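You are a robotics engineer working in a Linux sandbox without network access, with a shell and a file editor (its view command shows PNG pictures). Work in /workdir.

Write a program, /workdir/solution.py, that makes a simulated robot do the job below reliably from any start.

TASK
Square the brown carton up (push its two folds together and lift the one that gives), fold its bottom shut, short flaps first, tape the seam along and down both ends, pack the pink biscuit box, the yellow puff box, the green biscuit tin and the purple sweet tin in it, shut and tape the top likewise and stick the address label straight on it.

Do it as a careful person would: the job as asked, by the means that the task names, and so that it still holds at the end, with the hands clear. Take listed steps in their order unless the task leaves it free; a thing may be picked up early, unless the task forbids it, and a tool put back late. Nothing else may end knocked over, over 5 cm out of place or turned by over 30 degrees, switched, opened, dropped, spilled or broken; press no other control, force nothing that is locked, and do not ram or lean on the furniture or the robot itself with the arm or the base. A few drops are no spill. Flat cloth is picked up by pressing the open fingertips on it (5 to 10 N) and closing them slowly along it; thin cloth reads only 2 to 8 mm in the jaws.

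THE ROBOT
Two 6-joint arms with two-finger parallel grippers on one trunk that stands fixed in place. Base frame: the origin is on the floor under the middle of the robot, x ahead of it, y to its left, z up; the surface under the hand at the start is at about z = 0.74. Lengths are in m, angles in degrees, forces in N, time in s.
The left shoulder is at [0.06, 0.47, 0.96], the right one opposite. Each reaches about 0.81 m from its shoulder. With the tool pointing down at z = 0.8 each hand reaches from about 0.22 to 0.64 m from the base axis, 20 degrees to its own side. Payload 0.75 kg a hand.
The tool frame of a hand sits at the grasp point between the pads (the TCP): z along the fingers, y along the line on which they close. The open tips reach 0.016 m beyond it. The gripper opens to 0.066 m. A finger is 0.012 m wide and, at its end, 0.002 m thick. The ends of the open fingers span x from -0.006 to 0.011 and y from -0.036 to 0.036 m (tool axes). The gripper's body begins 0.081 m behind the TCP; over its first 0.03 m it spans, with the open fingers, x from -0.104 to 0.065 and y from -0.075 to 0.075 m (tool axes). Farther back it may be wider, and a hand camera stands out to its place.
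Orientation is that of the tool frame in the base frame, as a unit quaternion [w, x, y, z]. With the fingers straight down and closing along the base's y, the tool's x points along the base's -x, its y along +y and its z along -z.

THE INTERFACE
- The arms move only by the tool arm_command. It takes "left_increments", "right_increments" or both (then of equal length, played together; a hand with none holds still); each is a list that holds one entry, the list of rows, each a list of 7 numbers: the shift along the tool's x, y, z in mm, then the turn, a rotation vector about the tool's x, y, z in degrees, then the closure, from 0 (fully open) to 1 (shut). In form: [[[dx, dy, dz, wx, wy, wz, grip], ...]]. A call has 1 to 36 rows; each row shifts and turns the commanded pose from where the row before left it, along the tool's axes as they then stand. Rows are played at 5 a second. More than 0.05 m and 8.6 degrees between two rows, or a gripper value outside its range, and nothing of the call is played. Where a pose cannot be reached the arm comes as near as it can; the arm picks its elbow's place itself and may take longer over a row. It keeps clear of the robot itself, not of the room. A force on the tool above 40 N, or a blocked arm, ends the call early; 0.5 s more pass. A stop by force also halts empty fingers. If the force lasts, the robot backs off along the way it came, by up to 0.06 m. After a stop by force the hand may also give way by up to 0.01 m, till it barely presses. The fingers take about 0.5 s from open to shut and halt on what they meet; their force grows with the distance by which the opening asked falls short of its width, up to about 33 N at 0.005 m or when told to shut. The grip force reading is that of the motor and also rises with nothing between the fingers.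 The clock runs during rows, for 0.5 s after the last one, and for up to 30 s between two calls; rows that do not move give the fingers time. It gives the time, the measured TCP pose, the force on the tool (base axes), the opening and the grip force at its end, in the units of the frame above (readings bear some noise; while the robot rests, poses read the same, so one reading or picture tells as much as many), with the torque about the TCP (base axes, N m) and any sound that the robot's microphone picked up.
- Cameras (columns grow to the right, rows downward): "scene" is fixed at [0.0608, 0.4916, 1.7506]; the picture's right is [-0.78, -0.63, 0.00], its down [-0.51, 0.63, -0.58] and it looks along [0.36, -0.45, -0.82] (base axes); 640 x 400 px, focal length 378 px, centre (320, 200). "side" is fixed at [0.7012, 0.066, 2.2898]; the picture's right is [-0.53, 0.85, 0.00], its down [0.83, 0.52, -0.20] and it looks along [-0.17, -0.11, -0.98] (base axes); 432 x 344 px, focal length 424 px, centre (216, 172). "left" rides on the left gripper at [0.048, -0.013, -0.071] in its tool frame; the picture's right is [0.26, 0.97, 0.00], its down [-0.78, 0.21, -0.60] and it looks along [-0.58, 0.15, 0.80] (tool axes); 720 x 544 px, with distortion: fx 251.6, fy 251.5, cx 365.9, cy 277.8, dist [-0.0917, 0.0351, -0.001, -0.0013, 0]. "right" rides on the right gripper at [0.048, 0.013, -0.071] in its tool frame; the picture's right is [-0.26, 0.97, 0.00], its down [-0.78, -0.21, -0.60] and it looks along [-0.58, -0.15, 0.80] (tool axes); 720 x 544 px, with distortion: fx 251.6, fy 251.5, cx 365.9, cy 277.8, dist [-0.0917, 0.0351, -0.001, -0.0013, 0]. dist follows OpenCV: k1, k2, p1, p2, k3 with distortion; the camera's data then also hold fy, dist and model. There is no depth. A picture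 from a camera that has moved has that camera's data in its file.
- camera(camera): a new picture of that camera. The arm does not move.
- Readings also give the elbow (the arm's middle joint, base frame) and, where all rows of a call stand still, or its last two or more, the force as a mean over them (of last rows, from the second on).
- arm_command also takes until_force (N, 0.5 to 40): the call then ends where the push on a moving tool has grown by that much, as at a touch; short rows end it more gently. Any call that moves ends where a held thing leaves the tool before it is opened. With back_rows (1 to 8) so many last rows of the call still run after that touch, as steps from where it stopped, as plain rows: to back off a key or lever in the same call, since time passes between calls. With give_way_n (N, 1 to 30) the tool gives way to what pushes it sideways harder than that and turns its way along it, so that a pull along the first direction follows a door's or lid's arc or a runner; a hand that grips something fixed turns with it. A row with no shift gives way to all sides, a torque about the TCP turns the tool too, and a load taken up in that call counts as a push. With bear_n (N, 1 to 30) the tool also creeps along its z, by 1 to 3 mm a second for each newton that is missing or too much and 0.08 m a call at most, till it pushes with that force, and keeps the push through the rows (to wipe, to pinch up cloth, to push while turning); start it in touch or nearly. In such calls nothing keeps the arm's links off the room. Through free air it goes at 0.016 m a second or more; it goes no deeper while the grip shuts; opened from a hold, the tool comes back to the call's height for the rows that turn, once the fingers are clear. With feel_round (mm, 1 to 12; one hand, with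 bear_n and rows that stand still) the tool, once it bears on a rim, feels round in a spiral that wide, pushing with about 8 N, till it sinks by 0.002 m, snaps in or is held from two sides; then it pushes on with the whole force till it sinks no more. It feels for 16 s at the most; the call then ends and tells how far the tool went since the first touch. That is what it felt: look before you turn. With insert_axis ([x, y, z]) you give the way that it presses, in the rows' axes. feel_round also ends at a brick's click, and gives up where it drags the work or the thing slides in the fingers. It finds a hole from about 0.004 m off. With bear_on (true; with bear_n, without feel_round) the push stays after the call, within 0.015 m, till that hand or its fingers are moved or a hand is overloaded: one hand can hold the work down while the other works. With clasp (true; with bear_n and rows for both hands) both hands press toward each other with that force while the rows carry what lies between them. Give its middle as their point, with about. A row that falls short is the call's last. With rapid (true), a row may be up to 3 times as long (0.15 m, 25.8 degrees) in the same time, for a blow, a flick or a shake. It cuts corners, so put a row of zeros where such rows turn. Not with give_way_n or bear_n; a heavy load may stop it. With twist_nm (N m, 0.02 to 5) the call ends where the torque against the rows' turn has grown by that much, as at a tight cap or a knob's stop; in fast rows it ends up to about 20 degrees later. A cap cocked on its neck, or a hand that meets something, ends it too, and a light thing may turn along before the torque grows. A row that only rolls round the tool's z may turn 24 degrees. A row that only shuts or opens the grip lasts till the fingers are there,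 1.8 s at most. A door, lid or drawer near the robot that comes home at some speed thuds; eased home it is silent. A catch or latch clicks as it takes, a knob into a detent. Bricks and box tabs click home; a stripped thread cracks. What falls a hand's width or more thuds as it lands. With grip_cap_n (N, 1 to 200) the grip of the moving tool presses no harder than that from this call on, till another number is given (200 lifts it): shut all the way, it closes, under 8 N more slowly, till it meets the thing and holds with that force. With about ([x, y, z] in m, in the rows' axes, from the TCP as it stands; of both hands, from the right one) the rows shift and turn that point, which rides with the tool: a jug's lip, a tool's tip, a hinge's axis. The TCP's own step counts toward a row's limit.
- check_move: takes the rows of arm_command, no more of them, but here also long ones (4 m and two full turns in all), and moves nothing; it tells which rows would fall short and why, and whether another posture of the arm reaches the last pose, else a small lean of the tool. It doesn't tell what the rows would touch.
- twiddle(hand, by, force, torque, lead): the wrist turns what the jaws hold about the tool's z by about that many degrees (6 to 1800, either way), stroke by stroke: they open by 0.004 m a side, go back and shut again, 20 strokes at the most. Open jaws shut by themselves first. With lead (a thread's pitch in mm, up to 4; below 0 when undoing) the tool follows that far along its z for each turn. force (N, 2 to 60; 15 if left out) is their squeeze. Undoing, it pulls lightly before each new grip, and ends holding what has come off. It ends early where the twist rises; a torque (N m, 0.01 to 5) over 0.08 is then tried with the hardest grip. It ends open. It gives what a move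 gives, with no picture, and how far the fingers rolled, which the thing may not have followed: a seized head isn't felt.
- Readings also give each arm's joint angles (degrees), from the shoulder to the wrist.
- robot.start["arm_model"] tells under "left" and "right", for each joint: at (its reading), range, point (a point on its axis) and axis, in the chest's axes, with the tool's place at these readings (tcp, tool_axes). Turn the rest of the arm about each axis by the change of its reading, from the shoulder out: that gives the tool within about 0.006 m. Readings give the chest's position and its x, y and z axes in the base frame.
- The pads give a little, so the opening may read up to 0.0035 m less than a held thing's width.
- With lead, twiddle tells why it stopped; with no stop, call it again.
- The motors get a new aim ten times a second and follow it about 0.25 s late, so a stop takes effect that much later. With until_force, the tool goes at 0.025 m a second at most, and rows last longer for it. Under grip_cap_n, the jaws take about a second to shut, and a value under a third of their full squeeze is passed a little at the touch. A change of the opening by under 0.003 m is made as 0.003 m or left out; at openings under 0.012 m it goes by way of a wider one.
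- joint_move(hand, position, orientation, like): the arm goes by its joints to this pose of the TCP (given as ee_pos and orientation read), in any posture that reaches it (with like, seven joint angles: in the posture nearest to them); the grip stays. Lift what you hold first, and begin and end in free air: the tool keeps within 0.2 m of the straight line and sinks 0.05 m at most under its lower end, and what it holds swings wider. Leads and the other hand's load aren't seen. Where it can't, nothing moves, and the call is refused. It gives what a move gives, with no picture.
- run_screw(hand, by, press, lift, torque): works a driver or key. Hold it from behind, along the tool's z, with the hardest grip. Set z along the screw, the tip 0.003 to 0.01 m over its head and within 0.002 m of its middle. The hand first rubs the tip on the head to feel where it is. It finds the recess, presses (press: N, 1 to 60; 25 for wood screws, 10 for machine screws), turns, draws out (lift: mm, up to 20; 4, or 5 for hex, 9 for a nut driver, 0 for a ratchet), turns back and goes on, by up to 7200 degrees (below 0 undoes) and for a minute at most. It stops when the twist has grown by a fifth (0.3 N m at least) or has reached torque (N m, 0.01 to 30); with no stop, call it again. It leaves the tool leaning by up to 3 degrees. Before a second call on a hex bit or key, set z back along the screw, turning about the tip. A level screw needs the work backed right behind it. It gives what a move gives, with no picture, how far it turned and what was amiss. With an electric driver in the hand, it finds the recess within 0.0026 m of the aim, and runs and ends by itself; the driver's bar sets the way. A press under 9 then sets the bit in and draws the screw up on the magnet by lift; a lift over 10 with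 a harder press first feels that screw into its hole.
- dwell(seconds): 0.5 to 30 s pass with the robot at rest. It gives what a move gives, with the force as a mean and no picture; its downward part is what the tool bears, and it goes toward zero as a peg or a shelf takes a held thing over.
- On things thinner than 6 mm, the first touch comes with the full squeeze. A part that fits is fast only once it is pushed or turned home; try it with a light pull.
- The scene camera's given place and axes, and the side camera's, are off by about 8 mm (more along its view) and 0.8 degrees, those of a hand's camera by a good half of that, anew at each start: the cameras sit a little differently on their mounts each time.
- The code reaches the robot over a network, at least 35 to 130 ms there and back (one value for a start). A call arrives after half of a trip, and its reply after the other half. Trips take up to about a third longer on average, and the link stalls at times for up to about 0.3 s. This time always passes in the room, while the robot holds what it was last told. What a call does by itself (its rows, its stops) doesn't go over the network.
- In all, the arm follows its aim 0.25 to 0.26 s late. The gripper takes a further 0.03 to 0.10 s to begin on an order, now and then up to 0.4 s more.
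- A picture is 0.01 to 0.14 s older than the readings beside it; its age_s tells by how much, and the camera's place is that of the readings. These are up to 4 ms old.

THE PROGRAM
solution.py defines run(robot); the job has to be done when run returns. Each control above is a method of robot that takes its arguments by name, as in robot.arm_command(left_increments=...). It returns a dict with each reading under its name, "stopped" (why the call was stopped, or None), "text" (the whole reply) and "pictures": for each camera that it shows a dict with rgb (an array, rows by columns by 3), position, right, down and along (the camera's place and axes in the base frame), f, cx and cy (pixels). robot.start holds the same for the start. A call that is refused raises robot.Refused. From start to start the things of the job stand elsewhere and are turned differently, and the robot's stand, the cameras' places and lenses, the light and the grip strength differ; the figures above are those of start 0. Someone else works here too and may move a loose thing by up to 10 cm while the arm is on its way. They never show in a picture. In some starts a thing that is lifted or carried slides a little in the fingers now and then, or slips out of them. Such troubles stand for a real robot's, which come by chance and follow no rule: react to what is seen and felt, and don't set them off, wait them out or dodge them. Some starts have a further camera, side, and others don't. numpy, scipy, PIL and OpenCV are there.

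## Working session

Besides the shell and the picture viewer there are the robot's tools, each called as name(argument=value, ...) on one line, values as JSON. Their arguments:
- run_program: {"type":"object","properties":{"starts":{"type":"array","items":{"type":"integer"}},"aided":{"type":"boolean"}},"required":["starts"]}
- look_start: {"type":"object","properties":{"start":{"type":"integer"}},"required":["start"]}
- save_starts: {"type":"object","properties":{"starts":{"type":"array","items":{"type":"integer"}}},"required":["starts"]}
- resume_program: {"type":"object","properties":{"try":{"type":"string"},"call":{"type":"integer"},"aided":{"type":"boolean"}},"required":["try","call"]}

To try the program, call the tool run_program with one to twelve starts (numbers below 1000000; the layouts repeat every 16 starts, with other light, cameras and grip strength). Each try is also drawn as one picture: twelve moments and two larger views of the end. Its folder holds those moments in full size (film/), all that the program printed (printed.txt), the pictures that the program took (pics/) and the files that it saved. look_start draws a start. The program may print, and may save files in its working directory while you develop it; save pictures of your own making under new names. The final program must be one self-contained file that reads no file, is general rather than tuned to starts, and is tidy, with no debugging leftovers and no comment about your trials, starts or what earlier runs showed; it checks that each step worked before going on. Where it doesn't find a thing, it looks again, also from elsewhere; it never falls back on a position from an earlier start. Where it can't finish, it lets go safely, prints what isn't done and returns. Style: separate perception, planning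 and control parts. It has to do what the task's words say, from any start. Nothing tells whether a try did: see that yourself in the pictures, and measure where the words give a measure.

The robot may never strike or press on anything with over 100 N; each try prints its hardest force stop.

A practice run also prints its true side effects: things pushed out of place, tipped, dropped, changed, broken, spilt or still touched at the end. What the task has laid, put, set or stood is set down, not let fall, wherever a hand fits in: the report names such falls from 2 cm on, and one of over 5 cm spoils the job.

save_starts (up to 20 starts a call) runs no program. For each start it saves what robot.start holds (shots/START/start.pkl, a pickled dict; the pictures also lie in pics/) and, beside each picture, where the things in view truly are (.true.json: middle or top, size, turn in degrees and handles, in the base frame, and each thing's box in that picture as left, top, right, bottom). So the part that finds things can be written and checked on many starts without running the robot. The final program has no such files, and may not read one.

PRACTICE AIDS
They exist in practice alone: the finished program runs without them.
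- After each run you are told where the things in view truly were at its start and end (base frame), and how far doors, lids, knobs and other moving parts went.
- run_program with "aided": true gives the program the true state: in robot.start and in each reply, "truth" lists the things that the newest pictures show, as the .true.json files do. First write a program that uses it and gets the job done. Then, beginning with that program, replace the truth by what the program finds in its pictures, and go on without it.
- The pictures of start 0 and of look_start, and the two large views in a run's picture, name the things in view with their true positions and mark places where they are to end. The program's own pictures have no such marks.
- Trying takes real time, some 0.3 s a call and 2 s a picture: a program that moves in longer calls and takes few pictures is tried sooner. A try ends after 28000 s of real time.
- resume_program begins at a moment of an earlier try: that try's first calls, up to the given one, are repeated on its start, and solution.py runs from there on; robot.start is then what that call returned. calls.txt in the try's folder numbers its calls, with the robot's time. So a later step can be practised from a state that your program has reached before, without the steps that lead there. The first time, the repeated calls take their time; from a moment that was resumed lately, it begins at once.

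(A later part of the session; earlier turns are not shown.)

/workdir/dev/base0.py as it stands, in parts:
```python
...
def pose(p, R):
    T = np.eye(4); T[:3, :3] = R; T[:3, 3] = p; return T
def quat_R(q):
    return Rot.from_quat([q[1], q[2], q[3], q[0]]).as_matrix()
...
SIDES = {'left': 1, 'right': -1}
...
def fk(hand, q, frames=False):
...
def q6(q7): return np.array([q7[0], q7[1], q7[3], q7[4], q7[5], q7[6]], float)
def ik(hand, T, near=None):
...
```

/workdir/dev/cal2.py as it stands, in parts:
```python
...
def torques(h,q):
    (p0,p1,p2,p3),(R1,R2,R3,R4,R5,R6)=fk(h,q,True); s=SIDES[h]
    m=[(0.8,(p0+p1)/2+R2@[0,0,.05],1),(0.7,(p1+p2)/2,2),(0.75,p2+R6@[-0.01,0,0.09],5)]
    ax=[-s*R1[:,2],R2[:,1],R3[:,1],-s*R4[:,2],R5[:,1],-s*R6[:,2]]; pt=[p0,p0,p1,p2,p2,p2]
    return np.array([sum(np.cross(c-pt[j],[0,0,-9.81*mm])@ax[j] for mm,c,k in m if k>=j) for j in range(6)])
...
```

```bash
cd /workdir/dev && cat > t1.py <<'EOF'
def meas(r,h): return pose(r[h+'_ee_pos'], quat_R(r[h+'_orientation']))
def rows_to(A,B,g,step=0.045,deg=8.4):
    D=np.linalg.inv(A)@B; rv=Rot.from_matrix(D[:3,:3]).as_rotvec()
    n=int(max(1,np.ceil(np.linalg.norm(D[:3,3])/step),np.ceil(np.degrees(np.linalg.norm(rv))/deg)))
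    out=[];P=A
    for i in range(1,n+1):
        Q=A@pose(D[:3,3]*i/n,Rot.from_rotvec(rv*i/n).as_matrix()); E=np.linalg.inv(P)@Q
        out.append([*(E[:3,3]*1000).tolist(),*np.degrees(Rot.from_matrix(E[:3,:3]).as_rotvec()).tolist(),g]);P=Q
    return out
def run(robot):
    rng=np.random.default_rng(2); r=robot.start; log=[]
    q={h:q6(r['arm_model'][h]['at']) for h in SIDES}; cmd={h:meas(r,h) for h in SIDES}
    def go(qn):
        n=int(max(np.ceil(np.abs(qn[h]-q[h]).max()/3.5) for h in SIDES)); n=max(n,1); rows={h:[] for h in SIDES}
        for h in SIDES:
            for i in range(1,n+1):
                Q=fk(h,q[h]+(qn[h]-q[h])*i/n); rows[h]+=rows_to(cmd[h],Q,0,1,100); cmd[h]=Q
            q[h]=qn[h]
        for i in range(0,n,36): r=robot.arm_command(**{h+'_increments':[rows[h][i:i+36]] for h in SIDES})
        log.append((dict(q),{k:v for k,v in r.items() if k!='pictures'}))
    for qq in ([15,10,90,0,70,0],[25,40,50,10,80,30],[20,-5,125,20,30,-20],[25,45,70,-20,40,0],[20,25,90,30,50,60]):
        qq=np.array(qq,float)
        go({h:qq for h in SIDES})
        for k in range(22):
            s=[0.4,1,2.5][k%3] if k%7 else 0
            n=np.clip(q['left']+rng.normal(0,s,6),qq-4,qq+4)
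            go({h:n for h in SIDES})
    pickle.dump(log,open('log.pkl','wb'))
EOF
cat base0.py t1.py > ../solution.py; python3 -c "
from base0 import *
for q in ([15,10,90,0,70,0],[25,40,50,10,80,30],[20,-5,125,20,30,-20],[25,45,70,-20,40,0],[20,25,90,30,50,60]): print(fk('right',q)[:3,3], fk('right',np.array(q)+[0,4,4,0,4,0])[:3,3])"
```

```text
[ 0.48631608 -0.35576895  0.99596743] [ 0.45519055 -0.36410901  0.94399014]
[ 0.56533903 -0.19661879  0.95727681] [ 0.53669342 -0.20960421  0.89548474]
[ 0.42084143 -0.30226744  0.94610545] [ 0.38249496 -0.31191552  0.8914066 ]
[ 0.63528266 -0.25025601  0.82868517] [ 0.59389582 -0.27346998  0.7602963 ]
[ 0.51632701 -0.22238981  0.90516756] [ 0.47567214 -0.23261392  0.84836004]
```

```bash
cd /workdir/dev && sed -i 's/\[25,45,70,-20,40,0\]/[28,35,68,-20,45,0]/' t1.py; cat base0.py t1.py > ../solution.py; python3 -c "
from base0 import *
for q in ([28,35,68,-20,45,0],): print(fk('right',q)[:3,3], fk('right',np.array(q)+[0,4,4,0,4,0])[:3,3])"
```

```text
[ 0.63140281 -0.22096097  0.94254625] [ 0.60267267 -0.23992495  0.86843396]
```

run_program(starts=[2,5], aided=true)

```text
start 2: the program ran to its end; ended at 112 s after 115 calls; force stops 0; side effects: none; picture: runs/006_start2/film.png
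truly, at the start (base frame, m): brown carton middle [0.45, 0.045, 0.742], turned -90.0 degrees; pink biscuit box middle [0.372, 0.39, 0.766], turned -90.0 degrees; brown carton inside top [0.407, 0.045, 0.818], turned -90.0 degrees; yellow puff box middle [0.468, 0.39, 0.766], turned -90.0 degrees; green biscuit tin middle [0.372, 0.282, 0.766], turned -90.0 degrees; purple sweet tin middle [0.468, 0.282, 0.766], turned -90.0 degrees; address label middle [0.654, -0.345, 0.815], turned -90.0 degrees; order board middle [0.42, 0.345, 0.744], turned -90.0 degrees; brown carton back bottom flap middle [0.363, -0.105, 0.751], turned to 0.0 degrees (shut 90.0, open 0.0); brown carton front bottom flap middle [0.363, 0.045, 0.742], turned to 0.0 degrees (shut 90.0, open 0.0); brown carton left bottom flap middle [0.367, 0.08, 0.748], turned to 0.0 degrees (shut 90.0, open 0.0); brown carton right bottom flap middle [0.367, -0.14, 0.744], turned to -0.0 degrees (shut 90.0, open 0.0); brown carton back wall middle [0.45, -0.105, 0.751], turned to 178.0 degrees (shut 90.0, open 0.0); brown carton left wall middle [0.45, 0.08, 0.748], turned to 2.0 degrees (shut 90.0, open 0.0); brown carton right wall middle [0.45, -0.14, 0.744], turned to 2.0 degrees (shut 90.0, open 0.0); brown carton back top flap middle [0.536, -0.105, 0.751], turned to 0.0 degrees (shut 90.0, open 0.0)
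truly, at the end (base frame, m): brown carton middle [0.45, 0.045, 0.742], turned -90.0 degrees; pink biscuit box middle [0.372, 0.39, 0.766], turned -90.0 degrees; brown carton inside top [0.407, 0.045, 0.818], turned -90.0 degrees; yellow puff box middle [0.468, 0.39, 0.766], turned -90.0 degrees; green biscuit tin middle [0.372, 0.282, 0.766], turned -90.0 degrees; purple sweet tin middle [0.468, 0.282, 0.766], turned -90.0 degrees; address label middle [0.654, -0.345, 0.815], turned -90.0 degrees; brown carton right top flap middle [0.532, -0.14, 0.744], turned to -0.0 degrees (shut 90.0, open 0.0); brown carton right wall middle [0.45, -0.14, 0.744], turned to 2.0 degrees (shut 90.0, open 0.0); brown carton back top flap middle [0.536, -0.105, 0.751], turned to 0.0 degrees (shut 90.0, open 0.0); brown carton back wall middle [0.45, -0.105, 0.751], turned to 178.0 degrees (shut 90.0, open 0.0); brown carton left wall middle [0.45, 0.08, 0.748], turned to 2.0 degrees (shut 90.0, open 0.0); brown carton left top flap middle [0.532, 0.08, 0.748], turned to 0.0 degrees (shut 90.0, open 0.0); blue tape gun middle [0.46, -0.37, 0.769], turned 10.0 degrees; brown carton right bottom flap middle [0.367, -0.14, 0.744], turned to -0.0 degrees (shut 90.0, open 0.0); order board middle [0.42, 0.345, 0.744], turned -90.0 degrees
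truly, parts that move: brown carton back bottom flap turns from 90 (shut) to 0 (open) degrees: 0 at the start, 0 to 0 on the way, 0 at the end; brown carton front bottom flap turns from 90 (shut) to 0 (open) degrees: 0 at the start, 0 to 0 on the way, 0 at the end; brown carton left bottom flap turns from 90 (shut) to 0 (open) degrees: 0 at the start, 0 to 0 on the way, 0 at the end; brown carton right bottom flap turns from 90 (shut) to 0 (open) degrees: -0 at the start, -0 to -0 on the way, -0 at the end; brown carton back wall turns from 90 (shut) to 0 (open) degrees: 178 at the start, 178 to 178 on the way, 178 at the end; brown carton left wall turns from 90 (shut) to 0 (open) degrees: 2 at the start, 2 to 2 on the way, 2 at the end; brown carton right wall turns from 90 (shut) to 0 (open) degrees: 2 at the start, 2 to 2 on the way, 2 at the end; brown carton back top flap turns from 90 (shut) to 0 (open) degrees: 0 at the start, 0 to 0 on the way, 0 at the end

start 5: the program ran to its end; ended at 113 s after 115 calls; force stops 0; side effects: none; picture: runs/006_start5/film.png
truly, at the start (base frame, m): brown carton middle [0.361, 0.01, 0.742], turned -92.0 degrees; pink biscuit box middle [0.347, 0.359, 0.766], turned -81.0 degrees; brown carton inside top [0.319, 0.011, 0.818], turned -92.0 degrees; yellow puff box middle [0.442, 0.374, 0.766], turned -81.0 degrees; green biscuit tin middle [0.364, 0.252, 0.766], turned -81.0 degrees; purple sweet tin middle [0.459, 0.267, 0.766], turned -81.0 degrees; address label middle [0.57, -0.331, 0.815], turned -89.0 degrees; order board middle [0.402, 0.322, 0.744], turned -81.0 degrees; brown carton back wall middle [0.355, -0.14, 0.751], turned to 178.0 degrees (shut 90.0, open 0.0); brown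 carton left wall middle [0.362, 0.045, 0.748], turned to 2.0 degrees (shut 90.0, open 0.0); brown carton back bottom flap middle [0.269, -0.137, 0.751], turned to 0.0 degrees (shut 90.0, open 0.0); brown carton front bottom flap middle [0.274, 0.013, 0.742], turned to 0.0 degrees (shut 90.0, open 0.0); brown carton left bottom flap middle [0.28, 0.048, 0.748], turned to 0.0 degrees (shut 90.0, open 0.0); brown carton back top flap middle [0.442, -0.143, 0.751], turned to 0.0 degrees (shut 90.0, open 0.0); brown carton front top flap middle [0.447, 0.007, 0.742], turned to 0.0 degrees (shut 90.0, open 0.0); brown carton left top flap middle [0.444, 0.042, 0.748], turned to 0.0 degrees (shut 90.0, open 0.0)
truly, at the end (base frame, m): brown carton middle [0.361, 0.01, 0.742], turned -92.0 degrees; pink biscuit box middle [0.347, 0.359, 0.766], turned -81.0 degrees; brown carton inside top [0.319, 0.011, 0.818], turned -92.0 degrees; yellow puff box middle [0.442, 0.374, 0.766], turned -81.0 degrees; green biscuit tin middle [0.364, 0.252, 0.766], turned -81.0 degrees; purple sweet tin middle [0.459, 0.267, 0.766], turned -81.0 degrees; address label middle [0.57, -0.331, 0.815], turned -89.0 degrees; brown carton back top flap middle [0.442, -0.143, 0.751], turned to 0.0 degrees (shut 90.0, open 0.0); label feeder middle [0.596, -0.331, 0.777], turned -89.0 degrees; brown carton right wall middle [0.354, -0.175, 0.744], turned to 2.0 degrees (shut 90.0, open 0.0); brown carton back wall middle [0.355, -0.14, 0.751], turned to 178.0 degrees (shut 90.0, open 0.0); order board middle [0.402, 0.322, 0.744], turned -81.0 degrees; blue tape gun middle [0.358, -0.352, 0.769], turned 10.0 degrees; brown carton left top flap middle [0.444, 0.042, 0.748], turned to 0.0 degrees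 (shut 90.0, open 0.0); brown carton left wall middle [0.362, 0.045, 0.748], turned to 2.0 degrees (shut 90.0, open 0.0); brown carton front top flap middle [0.447, 0.007, 0.742], turned to 0.0 degrees (shut 90.0, open 0.0)
truly, parts that move: brown carton back wall turns from 90 (shut) to 0 (open) degrees: 178 at the start, 178 to 178 on the way, 178 at the end; brown carton left wall turns from 90 (shut) to 0 (open) degrees: 2 at the start, 2 to 2 on the way, 2 at the end; brown carton back bottom flap turns from 90 (shut) to 0 (open) degrees: 0 at the start, 0 to 0 on the way, 0 at the end; brown carton front bottom flap turns from 90 (shut) to 0 (open) degrees: 0 at the start, 0 to 0 on the way, 0 at the end; brown carton left bottom flap turns from 90 (shut) to 0 (open) degrees: 0 at the start, 0 to 0 on the way, 0 at the end; brown carton back top flap turns from 90 (shut) to 0 (open) degrees: 0 at the start, 0 to 0 on the way, 0 at the end; brown carton front top flap turns from 90 (shut) to 0 (open) degrees: 0 at the start, 0 to 0 on the way, 0 at the end; brown carton left top flap turns from 90 (shut) to 0 (open) degrees: 0 at the start, 0 to 0 on the way, 0 at the end
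```

```bash
cd /workdir/dev && cat > fr2.py <<'EOF'
from cal2 import *
import glob
for f in sorted(glob.glob('../runs/006*/log.pkl')):
  L=pickle.load(open(f,'rb'))
  for h in SIDES:
    qc=np.array([l[0][h] for l in L]); qm=np.array([q6(l[1][h+'_joint angles']) for l in L]); tau=np.array([torques(h,q) for q in qc])
    s=''
    for j in range(6):
        def sim(x):
            y=qc[0,j]+x[1]+x[2]*tau[0,j]; y=qm[0,j]; o=[]
            for i in range(len(qc)):
                c=qc[i,j]+x[1]+x[2]*tau[i,j]; b=x[0]+x[3]*abs(tau[i,j])
                y=np.clip(y,c-b,c+b); o.append(y)
            return np.r_[np.array(o)-qm[:,j],x[2]*0.3,x[3]*.3]
        r=least_squares(sim,[0.3,0,0,0]); s+=f' | b{r.x[0]:.2f}{r.x[3]:+.2f}t g{r.x[1]:.2f}{r.x[2]:+.2f}t ~{r.fun.std():.2f}'
    print(h,s)
  if 'start2' in f: print(np.c_[qc[20:50,1],(qm-qc)[20:50,1],qc[20:50,2],(qm-qc)[20:50,2],qc[20:50,4],(qm-qc)[20:50,4]])
EOF
python3 fr2.py
```

```text
left  | b0.09+0.00t g0.07+0.00t ~0.12 | b0.15+0.11t g-0.49+0.19t ~0.20 | b-0.13+0.11t g2.91-1.01t ~0.48 | b0.26-1.16t g-0.03+0.95t ~0.23 | b0.26-0.11t g0.32+0.23t ~0.33 | b0.19+0.10t g-0.08+3.17t ~0.30
right  | b0.06+0.00t g-0.22+0.00t ~0.18 | b0.33+0.06t g-0.35+0.16t ~0.16 | b-0.48+0.22t g1.87-0.59t ~0.34 | b0.12-0.48t g1.14+0.25t ~0.45 | b0.30-0.44t g0.28-0.06t ~0.24 | b0.12+0.42t g-0.68+2.01t ~0.57
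[[  8.16   0.44  93.03   0.77  74.    -0.2 ]
 [  8.05   0.45  92.62   0.68  74.     0.  ]
 [  8.05   0.45  92.62   0.68  74.     0.  ]
 [ 40.     0.3   50.    -0.3   80.     0.5 ]
 [ 40.     0.4   50.    -0.5   80.     0.6 ]
 [ 39.06   1.34  49.19  -0.69  79.62   0.98]
 [ 40.72   0.48  46.94  -0.64  78.89   0.61]
 [ 40.89   0.41  46.59  -0.59  78.9    0.7 ]
 [ 41.64   0.16  47.24  -0.74  77.54   0.36]
 [ 36.33   1.97  49.12  -1.02  76.91   0.69]
 [ 36.42   1.88  48.72  -0.52  77.05   0.25]
 [ 36.42   1.88  48.72  -0.52  77.05   0.25]
 [ 36.     1.7   46.51   0.59  76.45   0.25]
 [ 36.     1.5   46.74   0.26  76.58  -0.08]
 [ 36.     1.5   47.3   -0.3   76.78  -0.08]
 [ 36.     1.5   48.56  -1.06  79.11   0.49]
 [ 36.12   1.38  47.87  -0.37  78.98   0.62]
 [ 36.19   1.31  47.63  -0.23  79.36   0.44]
 [ 36.19   1.31  47.63  -0.23  79.36   0.44]
 [ 36.     1.4   47.9   -0.6   79.12   0.78]
 [ 36.     1.5   47.42  -0.12  81.25  -0.25]
 [ 37.62   0.08  46.     0.1   79.35   0.55]
 [ 37.83   0.07  46.04   0.06  79.69  -0.09]
 [ 36.06   1.74  46.    -0.1   79.54   0.46]
 [ 36.     1.7   46.    -0.3   84.    -0.2 ]
 [ 36.     1.7   46.    -0.3   84.     0.1 ]
 [ -5.     0.9  125.    -0.2   30.     0.3 ]
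 [ -5.     0.8  125.    -0.2   30.     0.3 ]
 [ -5.29   0.79 125.07  -0.17  30.81   0.09]
 [ -7.02   0.92 128.69  -0.69  27.42   0.88]]
left  | b0.04+0.00t g0.03+0.00t ~0.15 | b0.49+0.03t g-0.52+0.18t ~0.20 | b1.97-0.51t g4.11-1.30t ~0.39 | b0.15-0.30t g-0.02+1.18t ~0.22 | b0.24+0.21t g0.25+0.17t ~0.32 | b0.18+0.50t g-0.07+3.65t ~0.31
right  | b0.06+0.00t g-0.15+0.00t ~0.18 | b0.21+0.08t g-0.60+0.15t ~0.17 | b1.59-0.38t g2.59-0.69t ~0.39 | b0.14-0.53t g0.85-0.24t ~0.29 | b0.34-0.36t g0.01-0.14t ~0.25 | b0.09+0.04t g-0.38+0.12t ~0.32
```

```bash
cd /workdir/dev && cat > fr2.py <<'EOF'
from cal2 import *
import glob
for f in sorted(glob.glob('../runs/006*/log.pkl')):
  L=pickle.load(open(f,'rb'))
  for h in SIDES:
    qc0=np.array([l[0][h] for l in L]); qm=np.array([q6(l[1][h+'_joint angles']) for l in L]); tau=np.array([torques(h,q) for q in qc0])
    Ts=[fk(h,q) for q in qc0]
    def sim(x,full=False):
        C=pose([.4,SIDES[h]*.3,1],np.eye(3)); E=C@dT(np.r_[x[:3]/1000,np.radians(x[3:6])])@np.linalg.inv(C)
        qc=np.array([ik(h,E@T,q) for T,q in zip(Ts,qc0)]); y=qm[0]; o=[]
        for i in range(len(qc)):
            c=qc[i]+x[6:12]*tau[i]; b=x[12:18]+x[18:24]*abs(tau[i]); y=np.clip(y,c-b,c+b); o.append(y)
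        if full: return np.array(o)
        return np.r_[(np.array(o)-qm).ravel(),x[6:12]*.3,x[18:24]*3]
    r=least_squares(sim,np.r_[np.zeros(12),np.ones(6)*.2,np.zeros(6)]); x=r.x; o=sim(x,True)
    pe=np.array([fk(h,a)[:3,3]-l[1][h+'_ee_pos'] for a,l in zip(o,L)])*1000
    print(h,'E',x[:6],'g',x[6:12],'b',x[12:18],'bt',x[18:24],'res',(o-qm).std(0),'mm',pe.std(0),abs(pe).max(0))
EOF
python3 fr2.py
```

```text
left E [ 2.4  -1.23  5.27 -0.29 -0.93 -0.1 ] g [0.   0.14 0.15 0.53 0.62 0.96] b [0.09 0.24 0.39 0.17 0.13 0.19] bt [-0.    0.09 -0.02 -0.01 -0.03 -0.  ] res [0.12 0.22 0.34 0.22 0.24 0.27] mm [1.07 0.99 2.02] [2.55 2.83 7.49]
right E [ 1.37  0.98  5.92  1.14 -0.7   0.05] g [0.   0.17 0.14 0.74 0.56 0.84] b [0.07 0.37 0.29 0.08 0.14 0.1 ] bt [-0.    0.06  0.02  0.   -0.01  0.01] res [0.13 0.16 0.23 0.23 0.21 0.27] mm [0.87 0.95 1.57] [2.53 2.19 5.22]
left E [ 1.97 -0.89  5.58 -0.32 -0.93 -0.03] g [-0.    0.14  0.16  0.83  0.47  1.64] b [0.04 0.51 0.26 0.12 0.23 0.19] bt [-0.    0.03  0.    0.    0.    0.  ] res [0.15 0.19 0.32 0.2  0.24 0.28] mm [1.21 1.05 1.88] [3.18 2.74 5.97]
right E [ 0.65  1.02  6.11  0.99 -0.63 -0.11] g [-0.    0.14  0.21  0.01 -0.48 -1.39] b [0.07 0.25 0.59 0.09 0.25 0.08] bt [-0.    0.08 -0.07  0.   -0.06 -0.  ] res [0.14 0.16 0.31 0.23 0.25 0.26] mm [0.98 1.17 1.29] [2.39 3.54 5.12]
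```

```bash
cd /workdir/dev && cat > a_geom.py <<'EOF'
import numpy as np
import cv2
from scipy.ndimage import map_coordinates
from scipy.optimize import least_squares
from scipy.spatial.transform import Rotation

# ======================================================================
# Geometry and kinematics
# ======================================================================

X, Y, Z = np.eye(3)
SIDE = {"left": 1, "right": -1}
TABLE = 0.74
JOINT_RANGE = np.array([[-175, 175], [-104, 70], [2, 178], [-175, 175], [-105, 126], [-175, 175]], float)
UPPER_ARM, UPPER_ARM_BEND = np.hypot(0.3, 0.06), np.arctan2(0.06, 0.3)
FOREARM, HAND_LENGTH = 0.3, 0.2
TIP = 0.016


class Trouble(Exception):
    """A step of the job cannot be done or did not work."""


def unit(v):
    v = np.asarray(v, float)
    return v / np.linalg.norm(v)


def sind(deg):
    return np.sin(np.radians(deg))


def cosd(deg):
    return np.cos(np.radians(deg))


def wrap(deg, period=360.0):
    return (deg + period / 2) % period - period / 2


def heading(v):
    return np.degrees(np.arctan2(v[1], v[0]))


def rot_x(deg):
    c, s = cosd(deg), sind(deg)
    return np.array([[1, 0, 0], [0, c, -s], [0, s, c]])


def rot_y(deg):
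    c, s = cosd(deg), sind(deg)
    return np.array([[c, 0, s], [0, 1, 0], [-s, 0, c]])


def rot_z(deg):
    c, s = cosd(deg), sind(deg)
    return np.array([[c, -s, 0], [s, c, 0], [0, 0, 1]])


def rot_vec(degrees):
    return cv2.Rodrigues(np.radians(np.asarray(degrees, float)))[0]


def turn_of(R):
    """Rotation vector of a matrix, in degrees."""
    return np.degrees(Rotation.from_matrix(R).as_rotvec())


def pose(p=(0, 0, 0), R=None):
    T = np.eye(4)
    T[:3, 3] = p
    if R is not None:
        T[:3, :3] = R
    return T


def flat_pose(x, y, yaw, z=TABLE):
    return pose((x, y, z), rot_z(yaw))


def small_pose(v):
    """Pose from a shift in mm and a rotation vector in degrees."""
    return pose(np.asarray(v[:3]) / 1000, rot_vec(v[3:6]))


def inv(T):
    return pose(-T[:3, :3].T @ T[:3, 3], T[:3, :3].T)


def at(T, points):
    return np.asarray(points, float) @ T[:3, :3].T + T[:3, 3]


def shifted(T, d):
    return pose(T[:3, 3] + np.asarray(d, float), T[:3, :3])


def about(point, R):
    """The motion that turns by R about a point."""
    point = np.asarray(point, float)
    return pose(point - R @ point, R)


def blend(A, B, t):
    R = A[:3, :3] @ rot_vec(turn_of(A[:3, :3].T @ B[:3, :3]) * t)
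    return pose(A[:3, 3] * (1 - t) + B[:3, 3] * t, R)


def square_up(R):
    u, _, v = np.linalg.svd(R)
    return u @ v


def tool(azimuth, tilt, roll=0.0):
    """Fingers leaning by tilt from straight down toward azimuth; at roll 0 the camera is on the low side."""
    return rot_z(azimuth) @ rot_y(180 - tilt) @ rot_z(roll)


def tip_pose(point, R):
    """The tool pose that has the middle of the fingertips at a point."""
    return pose(np.asarray(point, float) - TIP * R[:, 2], R)


def shoulder(hand):
    return np.array([0.06, 0.47 * SIDE[hand], 0.96])


def arm_frames(hand, q):
    """Shoulder, elbow, wrist and TCP, and the frame after each joint."""
    s = SIDE[hand]
    R1 = rot_z(-s * q[0])
    R2 = R1 @ rot_y(q[1])
    R3 = R2 @ rot_y(q[2])
    R4 = R3 @ rot_z(-s * q[3])
    R5 = R4 @ rot_y(q[4])
    R6 = R5 @ rot_z(-s * q[5])
    elbow = shoulder(hand) + R2 @ (0.06, 0, 0.3)
    wrist = elbow + FOREARM * R3[:, 2]
    return (shoulder(hand), elbow, wrist, wrist + HAND_LENGTH * R6[:, 2]), (R1, R2, R3, R4, R5, R6)


def forward(hand, q):
    points, frames = arm_frames(hand, q)
    return pose(points[3], frames[5])


def inverse(hand, T, near=None):
    """Joint angles for a tool pose (the wrist posture closest to near), or None if it is too far."""
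    s, R = SIDE[hand], T[:3, :3]
    w = T[:3, 3] - HAND_LENGTH * R[:, 2] - shoulder(hand)
    c = (w @ w - UPPER_ARM ** 2 - FOREARM ** 2) / (2 * UPPER_ARM * FOREARM)
    if abs(c) > 1:
        return None
    bend = np.arccos(c)
    lean = np.arctan2(np.hypot(w[0], w[1]), w[2]) - np.arctan2(FOREARM * np.sin(bend), UPPER_ARM + FOREARM * c)
    swing, lift, elbow = heading(w), np.degrees(lean - UPPER_ARM_BEND), np.degrees(bend + UPPER_ARM_BEND)
    M = (rot_z(swing) @ rot_y(lift + elbow)).T @ R
    pitch = np.degrees(np.arccos(np.clip(M[2, 2], -1, 1)))
    found = [np.array([-s * swing, lift, elbow, -s * heading(k * M[:2, 2]), k * pitch,
                       -s * heading((-k * M[2, 0], k * M[2, 1]))]) for k in (1, -1)]
    return found[0] if near is None else min(found, key=lambda q: np.abs(q - near).sum())


def room_in_joints(q):
    """Degrees to the nearest joint limit; a nearly straight elbow counts as one."""
    if q is None:
        return -90.0
    return float(min(np.min(q - JOINT_RANGE[:, 0]), np.min(JOINT_RANGE[:, 1] - q), q[2] - 18))


def jacobian(hand, q):
    (p0, p1, p2, p3), R = arm_frames(hand, q)
    s = SIDE[hand]
    axes = np.array([-s * R[0][:, 2], R[1][:, 1], R[2][:, 1], -s * R[3][:, 2], R[4][:, 1], -s * R[5][:, 2]])
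    return np.vstack([np.cross(axes, p3 - np.array([p0, p0, p1, p2, p2, p2])).T, axes.T])


def gravity_torques(hand, q, load):
    """Joint torques from the arm's weight and a load (mass, place in the tool frame)."""
    (p0, p1, p2, p3), R = arm_frames(hand, q)
    J = jacobian(hand, q)
    masses = [(0.8, (p0 + p1) / 2 + 0.05 * R[1][:, 2], 2), (0.7, (p1 + p2) / 2, 3),
              (0.75, p2 + R[5] @ (-0.01, 0, 0.09), 6), (load[0], p3 + R[5] @ load[1], 6)]
    torques = np.zeros(6)
    for mass, centre, joints in masses:
        weight = -9.81 * mass * Z
        torques[:joints] += (J.T @ np.r_[weight, np.cross(centre - p3, weight)])[:joints]
    return torques
EOF
cat > c_control.py <<'EOF'


# ======================================================================
# Control
# ======================================================================

ROW_TIME, ROW_SHIFT, ROW_TURN, CALL_ROWS = 0.2, 0.042, 7.0, 36
FULL_OPENING = 0.066
JOINT_GIVE = np.array([0.2, 0.14, 0.15, 0.55, 0.55, 1.0])     # degrees per N m
JOINT_PLAY = np.array([0.06, 0.27, 0.27, 0.1, 0.17, 0.12])    # degrees, from friction
PLAY_PER_TORQUE = np.array([0, 0.06, 0, 0, 0, 0])
NO_LOAD = (0.0, np.zeros(3))
OPEN, SHUT = 0.0, 1.0


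def closure(opening):
    return float(np.clip(1 - opening / FULL_OPENING, 0, 1))


def camera_mount(hand):
    s = SIDE[hand]
    axes = [[0.256 * s, -0.776, -0.5763], [0.9666, 0.2063 * s, 0.152 * s], [0.001 * s, -0.596, 0.803]]
    return pose((0.048, -0.0133 * s, -0.0707), square_up(np.array(axes)))


class Arm:
    """One arm: its calibration, its last readings and the command that it holds."""

    def __init__(self, hand):
        self.hand = hand
        self.offsets = np.zeros(6)
        self.mount = camera_mount(hand)
        self.read = None
        self.aim = None
        self.command = None
        self.lean = np.zeros(6)
        self.grip = OPEN
        self.load = NO_LOAD
        self.width = FULL_OPENING
        self.force = np.zeros(3)

    def take_readings(self, reply):
        joints = np.array(reply[self.hand + "_joint angles"], float)[[0, 1, 3, 4, 5, 6]]
        J = jacobian(self.hand, joints)[:3]
        miss = np.array(reply[self.hand + "_ee_pos"]) - forward(self.hand, joints)[:3, 3]
        self.read = joints + np.degrees(J.T @ np.linalg.solve(J @ J.T + 0.01 * np.eye(3), miss))
        self.width = reply[self.hand + "_width"]
        self.force = np.array(reply.get(self.hand + "_mean force") or reply[self.hand + "_wrist_force"], float)
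        self.torque = np.array(reply[self.hand + "_ft_torque"], float)

    @property
    def joints(self):
        return self.read + self.offsets

    @property
    def pose(self):
        return forward(self.hand, self.joints)

    @property
    def goal(self):
        return forward(self.hand, self.aim)

    def command_for(self, q, lean):
        """The pose to command so that the soft joints come to rest at q."""
        torques = gravity_torques(self.hand, q, self.load)
        play = JOINT_PLAY + PLAY_PER_TORQUE * np.abs(torques)
        return forward(self.hand, q - self.offsets - JOINT_GIVE * torques + play * lean)

    def joints_along(self, poses):
        q, path = self.aim, []
        for T in poses:
            q = inverse(self.hand, T, q)
            if room_in_joints(None if q is None else q - self.offsets) < 0:
                raise Trouble(f"the {self.hand} hand cannot reach {np.round(T[:3, 3], 3)}")
            path.append(q)
        return path


def row_between(A, B, grip):
    D = inv(A) @ B
    return [*(D[:3, 3] * 1000).tolist(), *turn_of(D[:3, :3]).tolist(), float(grip)]


def rows_needed(A, B, speed):
    """How many rows the step takes at a speed in m/s; turns are slowed in proportion."""
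    step = min(ROW_SHIFT, speed * ROW_TIME)
    turn = min(ROW_TURN, 1.5 + 250 * step)
    return max(np.linalg.norm(B[:3, 3] - A[:3, 3]) / step, np.linalg.norm(turn_of(A[:3, :3].T @ B[:3, :3])) / turn)


class Body:
    """Both arms and the link to the robot."""

    def __init__(self, robot):
        self.robot = robot
        self.arms = {hand: Arm(hand) for hand in SIDE}
        self.note(robot.start)

    def note(self, reply):
        self.reply = reply
        for arm in self.arms.values():
            arm.take_readings(reply)
        return reply

    def place(self, hand, T):
        """Go to a pose by a joint move, after which the commanded pose is known exactly."""
        arm = self.arms[hand]
        q = inverse(hand, T, arm.joints)
        lean = np.clip((q - arm.joints) / 0.3, -1, 1)
        command = arm.command_for(q, lean)
        x, y, z, w = Rotation.from_matrix(command[:3, :3]).as_quat()
        like = np.insert(q - arm.offsets, 2, 0.0)
        self.note(self.robot.joint_move(hand=hand, position=command[:3, 3].tolist(),
                                        orientation=[w, x, y, z], like=like.tolist()))
        arm.aim, arm.lean, arm.command = q, lean, command

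    def play(self, paths, grips=None, **options):
        """Play joint paths, one entry a row. Returns why they were stopped, or None."""
        count = max(len(path) for path in paths.values())
        steps = {}
        for hand, path in paths.items():
            arm = self.arms[hand]
            grip = (grips or {}).get(hand, arm.grip)
            grip = [grip] * count if np.isscalar(grip) else list(grip) + [grip[-1]] * count
            q, lean, steps[hand] = arm.aim, arm.lean, []
            for i in range(count):
                ahead = path[min(i, len(path) - 1)]
                lean, q = np.clip(lean + (ahead - q) / 0.15, -1, 1), ahead
                steps[hand].append((q, lean, arm.command_for(q, lean), grip[i]))
        steps = self.split_long_rows(steps)
        count = len(next(iter(steps.values())))
        size = int(np.ceil(count / np.ceil(count / CALL_ROWS)))
        for first in range(0, count, size):
            stopped = self.send({hand: s[first:first + size] for hand, s in steps.items()}, options)
            if stopped:
                return stopped
        return None

    def split_long_rows(self, steps):
        before = {hand: (arm.aim, arm.lean, arm.command, arm.grip) for hand, arm in self.arms.items()}
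        result = {hand: [] for hand in steps}
        for row in zip(*steps.values()):
            pairs = {hand: (before[hand], step) for hand, step in zip(steps, row)}
            parts = int(max(rows_needed(a[2], b[2], 1.0) for a, b in pairs.values()) / 1.17) + 1
            for hand, (a, b) in pairs.items():
                for t in np.arange(1, parts + 1) / parts:
                    result[hand].append((a[0] + (b[0] - a[0]) * t, b[1], blend(a[2], b[2], t), b[3]))
                before[hand] = b
        return result

    def send(self, steps, options):
        rows = {}
        for hand, part in steps.items():
            commands = [self.arms[hand].command] + [step[2] for step in part]
            rows[hand + "_increments"] = [[row_between(A, step[2], step[3]) for A, step in zip(commands, part)]]
        reply = self.note(self.robot.arm_command(**rows, **options))
        stopped = reply["stopped"]
        for hand, part in steps.items():
            arm = self.arms[hand]
            if stopped:
                self.follow_stop(arm, part, stopped)
            else:
                arm.aim, arm.lean, arm.command, arm.grip = part[-1]
        return stopped

    def follow_stop(self, arm, part, why):
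        """Work out where a stop has left the commanded pose."""
        measured = forward(arm.hand, arm.read)
        digits = why.split("row ")[1].split()[0].strip(":,;") if "row " in why else ""
        row = min(int(digits), len(part)) - 1 if digits.isdigit() else len(part) - 1
        arm.grip, arm.lean = part[row][3], part[row][1]
        if "row's line" in why:
            line = [arm.command] + [step[2] for step in part]
            along = [blend(line[row], line[row + 1], t) for t in np.linspace(-2, 1, 61)]
            arm.command = min(along, key=lambda T: np.linalg.norm(T[:3, 3] - measured[:3, 3]))
        else:
            arm.command = measured
        arm.aim = arm.joints

    def move(self, speed=0.2, grips=None, until_force=None, **waypoints):
        """Straight tool moves through waypoints; with both hands the waypoints are passed together."""
        waypoints = {hand: [w] if isinstance(w, np.ndarray) else list(w) for hand, w in waypoints.items()}
        last = {hand: self.arms[hand].goal for hand in waypoints}
        legs = [{hand: w[min(i, len(w) - 1)] for hand, w in waypoints.items()}
                for i in range(max(len(w) for w in waypoints.values()))]
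        ends = [last] + legs
        lengths = [max(1e-6, *(rows_needed(a[h], b[h], speed) for h in a)) for a, b in zip(ends, legs)]
        lengths = [np.ceil(n) if n > 1.5 else n for n in lengths]
        marks = np.r_[0, np.cumsum(lengths)]
        poses = {hand: [] for hand in waypoints}
        for s in np.linspace(0, marks[-1], max(1, int(np.ceil(marks[-1] - 1e-3))) + 1)[1:]:
            i = min(len(legs) - 1, int(np.searchsorted(marks, s) - 1))
            for hand in poses:
                poses[hand].append(blend(ends[i][hand], legs[i][hand], (s - marks[i]) / lengths[i]))
        paths = {hand: self.arms[hand].joints_along(p) for hand, p in poses.items()}
        return self.play(paths, grips, **({"until_force": until_force} if until_force else {}))

    def swing(self, grips=None, **targets):
        """Free moves that are straight in the joints."""
        ends = {hand: inverse(hand, T) if T.ndim == 2 else T for hand, T in targets.items()}
        if any(room_in_joints(q) < 0 for q in ends.values()):
            raise Trouble("a pose is out of reach")
        count = 1
        for hand, q in ends.items():
            start = self.arms[hand].aim
            poses = [forward(hand, start + (q - start) * t) for t in np.linspace(0, 1, 9)]
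            count = max(count, int(8 * max(rows_needed(A, B, 1.0) for A, B in zip(poses, poses[1:]))) + 1)
        return self.play({hand: [self.arms[hand].aim + (q - self.arms[hand].aim) * (i + 1) / count for i in range(count)]
                          for hand, q in ends.items()}, grips)

    def hold(self, rows=1, cap=None, **grips):
        """Stand still and work the fingers."""
        return self.play({hand: [self.arms[hand].aim] * rows for hand in grips}, grips,
                         **({"grip_cap_n": cap} if cap else {}))
EOF
cat > harness.py <<'EOF'


# ---- development harness (not part of the final program)
import pickle, os, sys, time, traceback, json
np.set_printoptions(precision=3, suppress=True, linewidth=220)
LOG = open('log.txt', 'w')
def log(*a): print(*a, file=LOG, flush=True)
class Tap:
    def __init__(s, robot): s.r = robot; s.start = robot.start; s.Refused = robot.Refused; s.n = 0; s.truth = {}; s.clock = robot.start.get('clock', 0); s.see(robot.start)
    def see(s, r):
        s.clock = r.get('clock', s.clock)
        for t in r.get('truth') or []: s.truth[t['name']] = dict(t, at=s.clock)
    def __getattr__(s, name):
        def f(**k):
            r = getattr(s.r, name)(**k); s.n += 1; s.see(r)
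            extra = [l for l in r['text'].split('\n') if not l.startswith(('left_', 'right_', 'chest', 'clock', 'right joints', 'left joints', 'stops so far', 'taken'))]
            if extra: log('   !', s.n, r.get('clock'), ' | '.join(extra)[:330])
            return r
        return f
def tstate(tap):
    T = tap.truth; c = T.get('brown carton', {}); s = f"carton {c.get('centre')} yaw {c.get('yaw')} tilt {c.get('tilt')} "
    for n, t in sorted(T.items()):
        if 'now' in t: s += ''.join(w[0] for w in n.split()[2:]) + ('=' if t['at'] >= tap.clock - 0.01 else '~') + f"{t['now']:.0f} "
    return s
def snap(b, tag, cams=('scene',)):
    for c in cams:
        r = b.robot.camera(camera=c); p = r['pictures'][c]
        cv2.imwrite(f's{b.robot.n:03d}_{tag}_{c}.png', p['rgb'][:, :, ::-1])
        pickle.dump((p, {h: (a.read, a.offsets, a.mount, a.width) for h, a in b.arms.items()}, b.robot.truth), open(f's{b.robot.n:03d}_{tag}_{c}.pkl', 'wb'))
    log(b.robot.n, tag, tstate(b.robot))
def status(b, tag='', hands=SIDE):
    for h in hands:
        a = b.arms[h]; log(b.robot.n, tag, h[0], 'p', a.pose[:3, 3], 'err', ((a.pose - a.goal)[:3, 3] * 1000).round(1), 'F', a.force.round(1), 'M', a.torque, 'w', a.width)
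def save(b, tag, **extra):
    pickle.dump((b.robot.n, {h: a.__dict__ for h, a in b.arms.items()}, b.robot.truth, extra), open(f'state_{tag}.pkl', 'wb')); log('== saved', tag, 'call', b.robot.n)
def restore(b, path):
    n, arms, truth, extra = pickle.load(open(path, 'rb')); b.robot.n = n; b.robot.truth = {**truth, **b.robot.truth}
    for h in arms: b.arms[h].__dict__.update(arms[h])
    return extra
CAL = {2: {'left': ([1.36, .45, -.21, -4.33, .06, -2.65], [2.86, 2.88, 3.28, -.21, .06, .06]), 'right': ([-.95, .35, -.5, 1.15, 1.65, -.18], [-2.67, 3.84, 7.05, .62, 0, .02])}}
def known(b, st=2):
    for h, a in b.arms.items(): a.offsets = np.array(CAL[st][h][0]); a.mount = camera_mount(h) @ small_pose(CAL[st][h][1])
def run(robot):
    b = Body(Tap(robot))
    try: experiment(b)
    except Exception: log(traceback.format_exc()); print('EXC')
EOF
cat > mk <<'EOF'
#!/bin/bash
cd /workdir/dev; cat a_geom.py $(ls b_*.py 2>/dev/null) c_control.py $(ls d_*.py 2>/dev/null) harness.py $1 > ../solution.py; python3 -m py_compile ../solution.py
EOF
chmod +x mk
cat > e1.py <<'EOF'
def experiment(b):
    known(b)
    b.place('left',pose((0.35,0.3,1.0),tool(0,0))); b.place('right',pose((0.35,-0.3,1.0),tool(0,0))); status(b,'home')
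    L=pose((0.42,0.12,0.92),tool(0,0))
    b.swing(left=L,right=pose((0.45,-0.08,0.96),tool(70,65,0))); status(b,'a'); snap(b,'h0',['right'])
    b.swing(left=pose((0.42,0.12,0.92),tool(-90,0))); snap(b,'h1',['right'])
    b.swing(left=pose((0.42,0.12,0.92),tool(90,0)),grips={'left':closure(0.002)}); snap(b,'h2',['right'])
    b.swing(left=pose((0.42,0.12,0.92),tool(0,0)));snap(b,'h3',['right','left'])
    # squaring
    Rl=tool(-90,25); Rr=tool(90,25)
    pl=np.array([0.45,0.172,0.742]); pr=np.array([0.45,-0.235,0.742])
    b.swing(left=tip_pose(pl+[0,0,.08],Rl),right=tip_pose(pr+[0,0,.08],Rr),grips={'left':0})
    b.move(0.1,left=tip_pose(pl+[0,0,.012],Rl),right=tip_pose(pr+[0,0,.012],Rr)); status(b,'above')
    b.move(0.02,left=tip_pose(pl+[0,0,.002],Rl),right=tip_pose(pr+[0,0,.002],Rr)); status(b,'low')
    snap(b,'low',['left','right','scene']); save(b,'low')
EOF
./mk e1.py
```

```text
(no output)
```

run_program(starts=[2], aided=true)

```text
start 2: the program ran to its end; ended at 28 s after 17 calls; force stops 0; side effects: none; picture: runs/007_start2/film.png
truly, at the start (base frame, m): brown carton middle [0.45, 0.045, 0.742], turned -90.0 degrees; pink biscuit box middle [0.372, 0.39, 0.766], turned -90.0 degrees; brown carton inside top [0.407, 0.045, 0.818], turned -90.0 degrees; yellow puff box middle [0.468, 0.39, 0.766], turned -90.0 degrees; green biscuit tin middle [0.372, 0.282, 0.766], turned -90.0 degrees; purple sweet tin middle [0.468, 0.282, 0.766], turned -90.0 degrees; address label middle [0.654, -0.345, 0.815], turned -90.0 degrees; order board middle [0.42, 0.345, 0.744], turned -90.0 degrees; brown carton back bottom flap middle [0.363, -0.105, 0.751], turned to 0.0 degrees (shut 90.0, open 0.0); brown carton front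 bottom flap middle [0.363, 0.045, 0.742], turned to 0.0 degrees (shut 90.0, open 0.0); brown carton left bottom flap middle [0.367, 0.08, 0.748], turned to 0.0 degrees (shut 90.0, open 0.0); brown carton right bottom flap middle [0.367, -0.14, 0.744], turned to -0.0 degrees (shut 90.0, open 0.0); brown carton back wall middle [0.45, -0.105, 0.751], turned to 178.0 degrees (shut 90.0, open 0.0); brown carton left wall middle [0.45, 0.08, 0.748], turned to 2.0 degrees (shut 90.0, open 0.0); brown carton right wall middle [0.45, -0.14, 0.744], turned to 2.0 degrees (shut 90.0, open 0.0); brown carton back top flap middle [0.536, -0.105, 0.751], turned to 0.0 degrees (shut 90.0, open 0.0)
truly, at the end (base frame, m): brown carton middle [0.45, 0.045, 0.742], turned -90.0 degrees; pink biscuit box middle [0.372, 0.39, 0.766], turned -90.0 degrees; brown carton inside top [0.407, 0.045, 0.818], turned -90.0 degrees; yellow puff box middle [0.468, 0.39, 0.766], turned -90.0 degrees; green biscuit tin middle [0.372, 0.282, 0.766], turned -90.0 degrees; purple sweet tin middle [0.468, 0.282, 0.766], turned -90.0 degrees; address label middle [0.654, -0.345, 0.815], turned -90.0 degrees; brown carton left wall middle [0.45, 0.08, 0.748], turned to 2.0 degrees (shut 90.0, open 0.0); brown carton right wall middle [0.45, -0.14, 0.744], turned to 2.0 degrees (shut 90.0, open 0.0); brown carton left bottom flap middle [0.367, 0.08, 0.748], turned to 0.0 degrees (shut 90.0, open 0.0); blue tape gun middle [0.46, -0.37, 0.769], turned 10.0 degrees; brown carton left top flap middle [0.532, 0.08, 0.748], turned to 0.0 degrees (shut 90.0, open 0.0); brown carton right bottom flap middle [0.367, -0.14, 0.744], turned to -0.0 degrees (shut 90.0, open 0.0); brown carton back wall middle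 [0.45, -0.105, 0.751], turned to 178.0 degrees (shut 90.0, open 0.0); brown carton front bottom flap middle [0.363, 0.045, 0.742], turned to 0.0 degrees (shut 90.0, open 0.0); brown carton front top flap middle [0.536, 0.045, 0.742], turned to 0.0 degrees (shut 90.0, open 0.0)
truly, parts that move: brown carton back bottom flap turns from 90 (shut) to 0 (open) degrees: 0 at the start, 0 to 0 on the way, 0 at the end; brown carton front bottom flap turns from 90 (shut) to 0 (open) degrees: 0 at the start, 0 to 0 on the way, 0 at the end; brown carton left bottom flap turns from 90 (shut) to 0 (open) degrees: 0 at the start, 0 to 0 on the way, 0 at the end; brown carton right bottom flap turns from 90 (shut) to 0 (open) degrees: -0 at the start, -0 to -0 on the way, -0 at the end; brown carton back wall turns from 90 (shut) to 0 (open) degrees: 178 at the start, 178 to 178 on the way, 178 at the end; brown carton left wall turns from 90 (shut) to 0 (open) degrees: 2 at the start, 2 to 2 on the way, 2 at the end; brown carton right wall turns from 90 (shut) to 0 (open) degrees: 2 at the start, 2 to 2 on the way, 2 at the end; brown carton back top flap turns from 90 (shut) to 0 (open) degrees: 0 at the start, 0 to 0 on the way, 0 at the end
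```

```bash
cd /workdir/runs/007*; cat log.txt; python3 /workdir/dev/mont.py s*h[0-3]_right.png s*low_left.png s*low_right.png -c 2 -g 0.55 -r
```

```text
2 home l p [0.351 0.3   1.   ] err [ 0.8 -0.4 -0.2] F [ 4. -3.  0.] M [0.08 0.1  0.01] w 0.066
2 home r p [ 0.351 -0.299  1.   ] err [0.9 1.  0.2] F [4.3 3.1 1.4] M [-0.01  0.08 -0.01] w 0.066
3 a l p [0.42  0.121 0.919] err [-0.   1.3 -1.4] F [-4.5  4.1  0.3] M [ 0.08  0.04 -0.02] w 0.066
3 a r p [ 0.451 -0.079  0.96 ] err [1.3 1.  0.5] F [ 0.4 -0.1  2.2] M [-0.02  0.02  0.1 ] w 0.066
4 h0 carton [0.45, 0.045, 0.742] yaw -90.0 tilt 0 bbf=0 btf=0 bw=178 fbf=0 ftf=0 lbf=0 ltf=0 lw=2 rbf~-0 rtf~-0 rw=2 
6 h1 carton [0.45, 0.045, 0.742] yaw -90.0 tilt 0 bbf=0 btf=0 bw=178 fbf=0 ftf=0 lbf=0 ltf=0 lw=2 rbf~-0 rtf~-0 rw=2 
8 h2 carton [0.45, 0.045, 0.742] yaw -90.0 tilt 0 bbf=0 btf=0 bw=178 fbf=0 ftf=0 lbf=0 ltf=0 lw=2 rbf~-0 rtf~-0 rw=2 
11 h3 carton [0.45, 0.045, 0.742] yaw -90.0 tilt 0 bbf=0 btf=0 bw=178 fbf=0 ftf=0 lbf=0 ltf=0 lw=2 rbf~-0 rtf~-0 rw=2 
13 above l p [0.45  0.179 0.768] err [-0.2 -0.1 -0.1] F [ 0.9 -1.3  2.1] M [ 0.03  0.08 -0.1 ] w 0.0657
13 above r p [ 0.45  -0.241  0.769] err [0.4 0.3 0.1] F [-0.4  0.8  2. ] M [-0.02  0.07  0.09] w 0.066
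14 low l p [0.448 0.18  0.757] err [-2.   0.8 -1.8] F [-3.5  2.3  5.4] M [ 0.05  0.01 -0.07] w 0.0653
14 low r p [ 0.45  -0.242  0.758] err [-0.3 -0.1 -0.2] F [-0.6  0.   2.7] M [-0.02  0.11  0.05] w 0.066
17 low carton [0.45, 0.045, 0.742] yaw -90.0 tilt 0 bbf~0 btf~0 bw=178 fbf=0 ftf=0 lbf=0 ltf=0 lw=2 rbf=-0 rtf=-0 rw=2 
== saved low call 17
```

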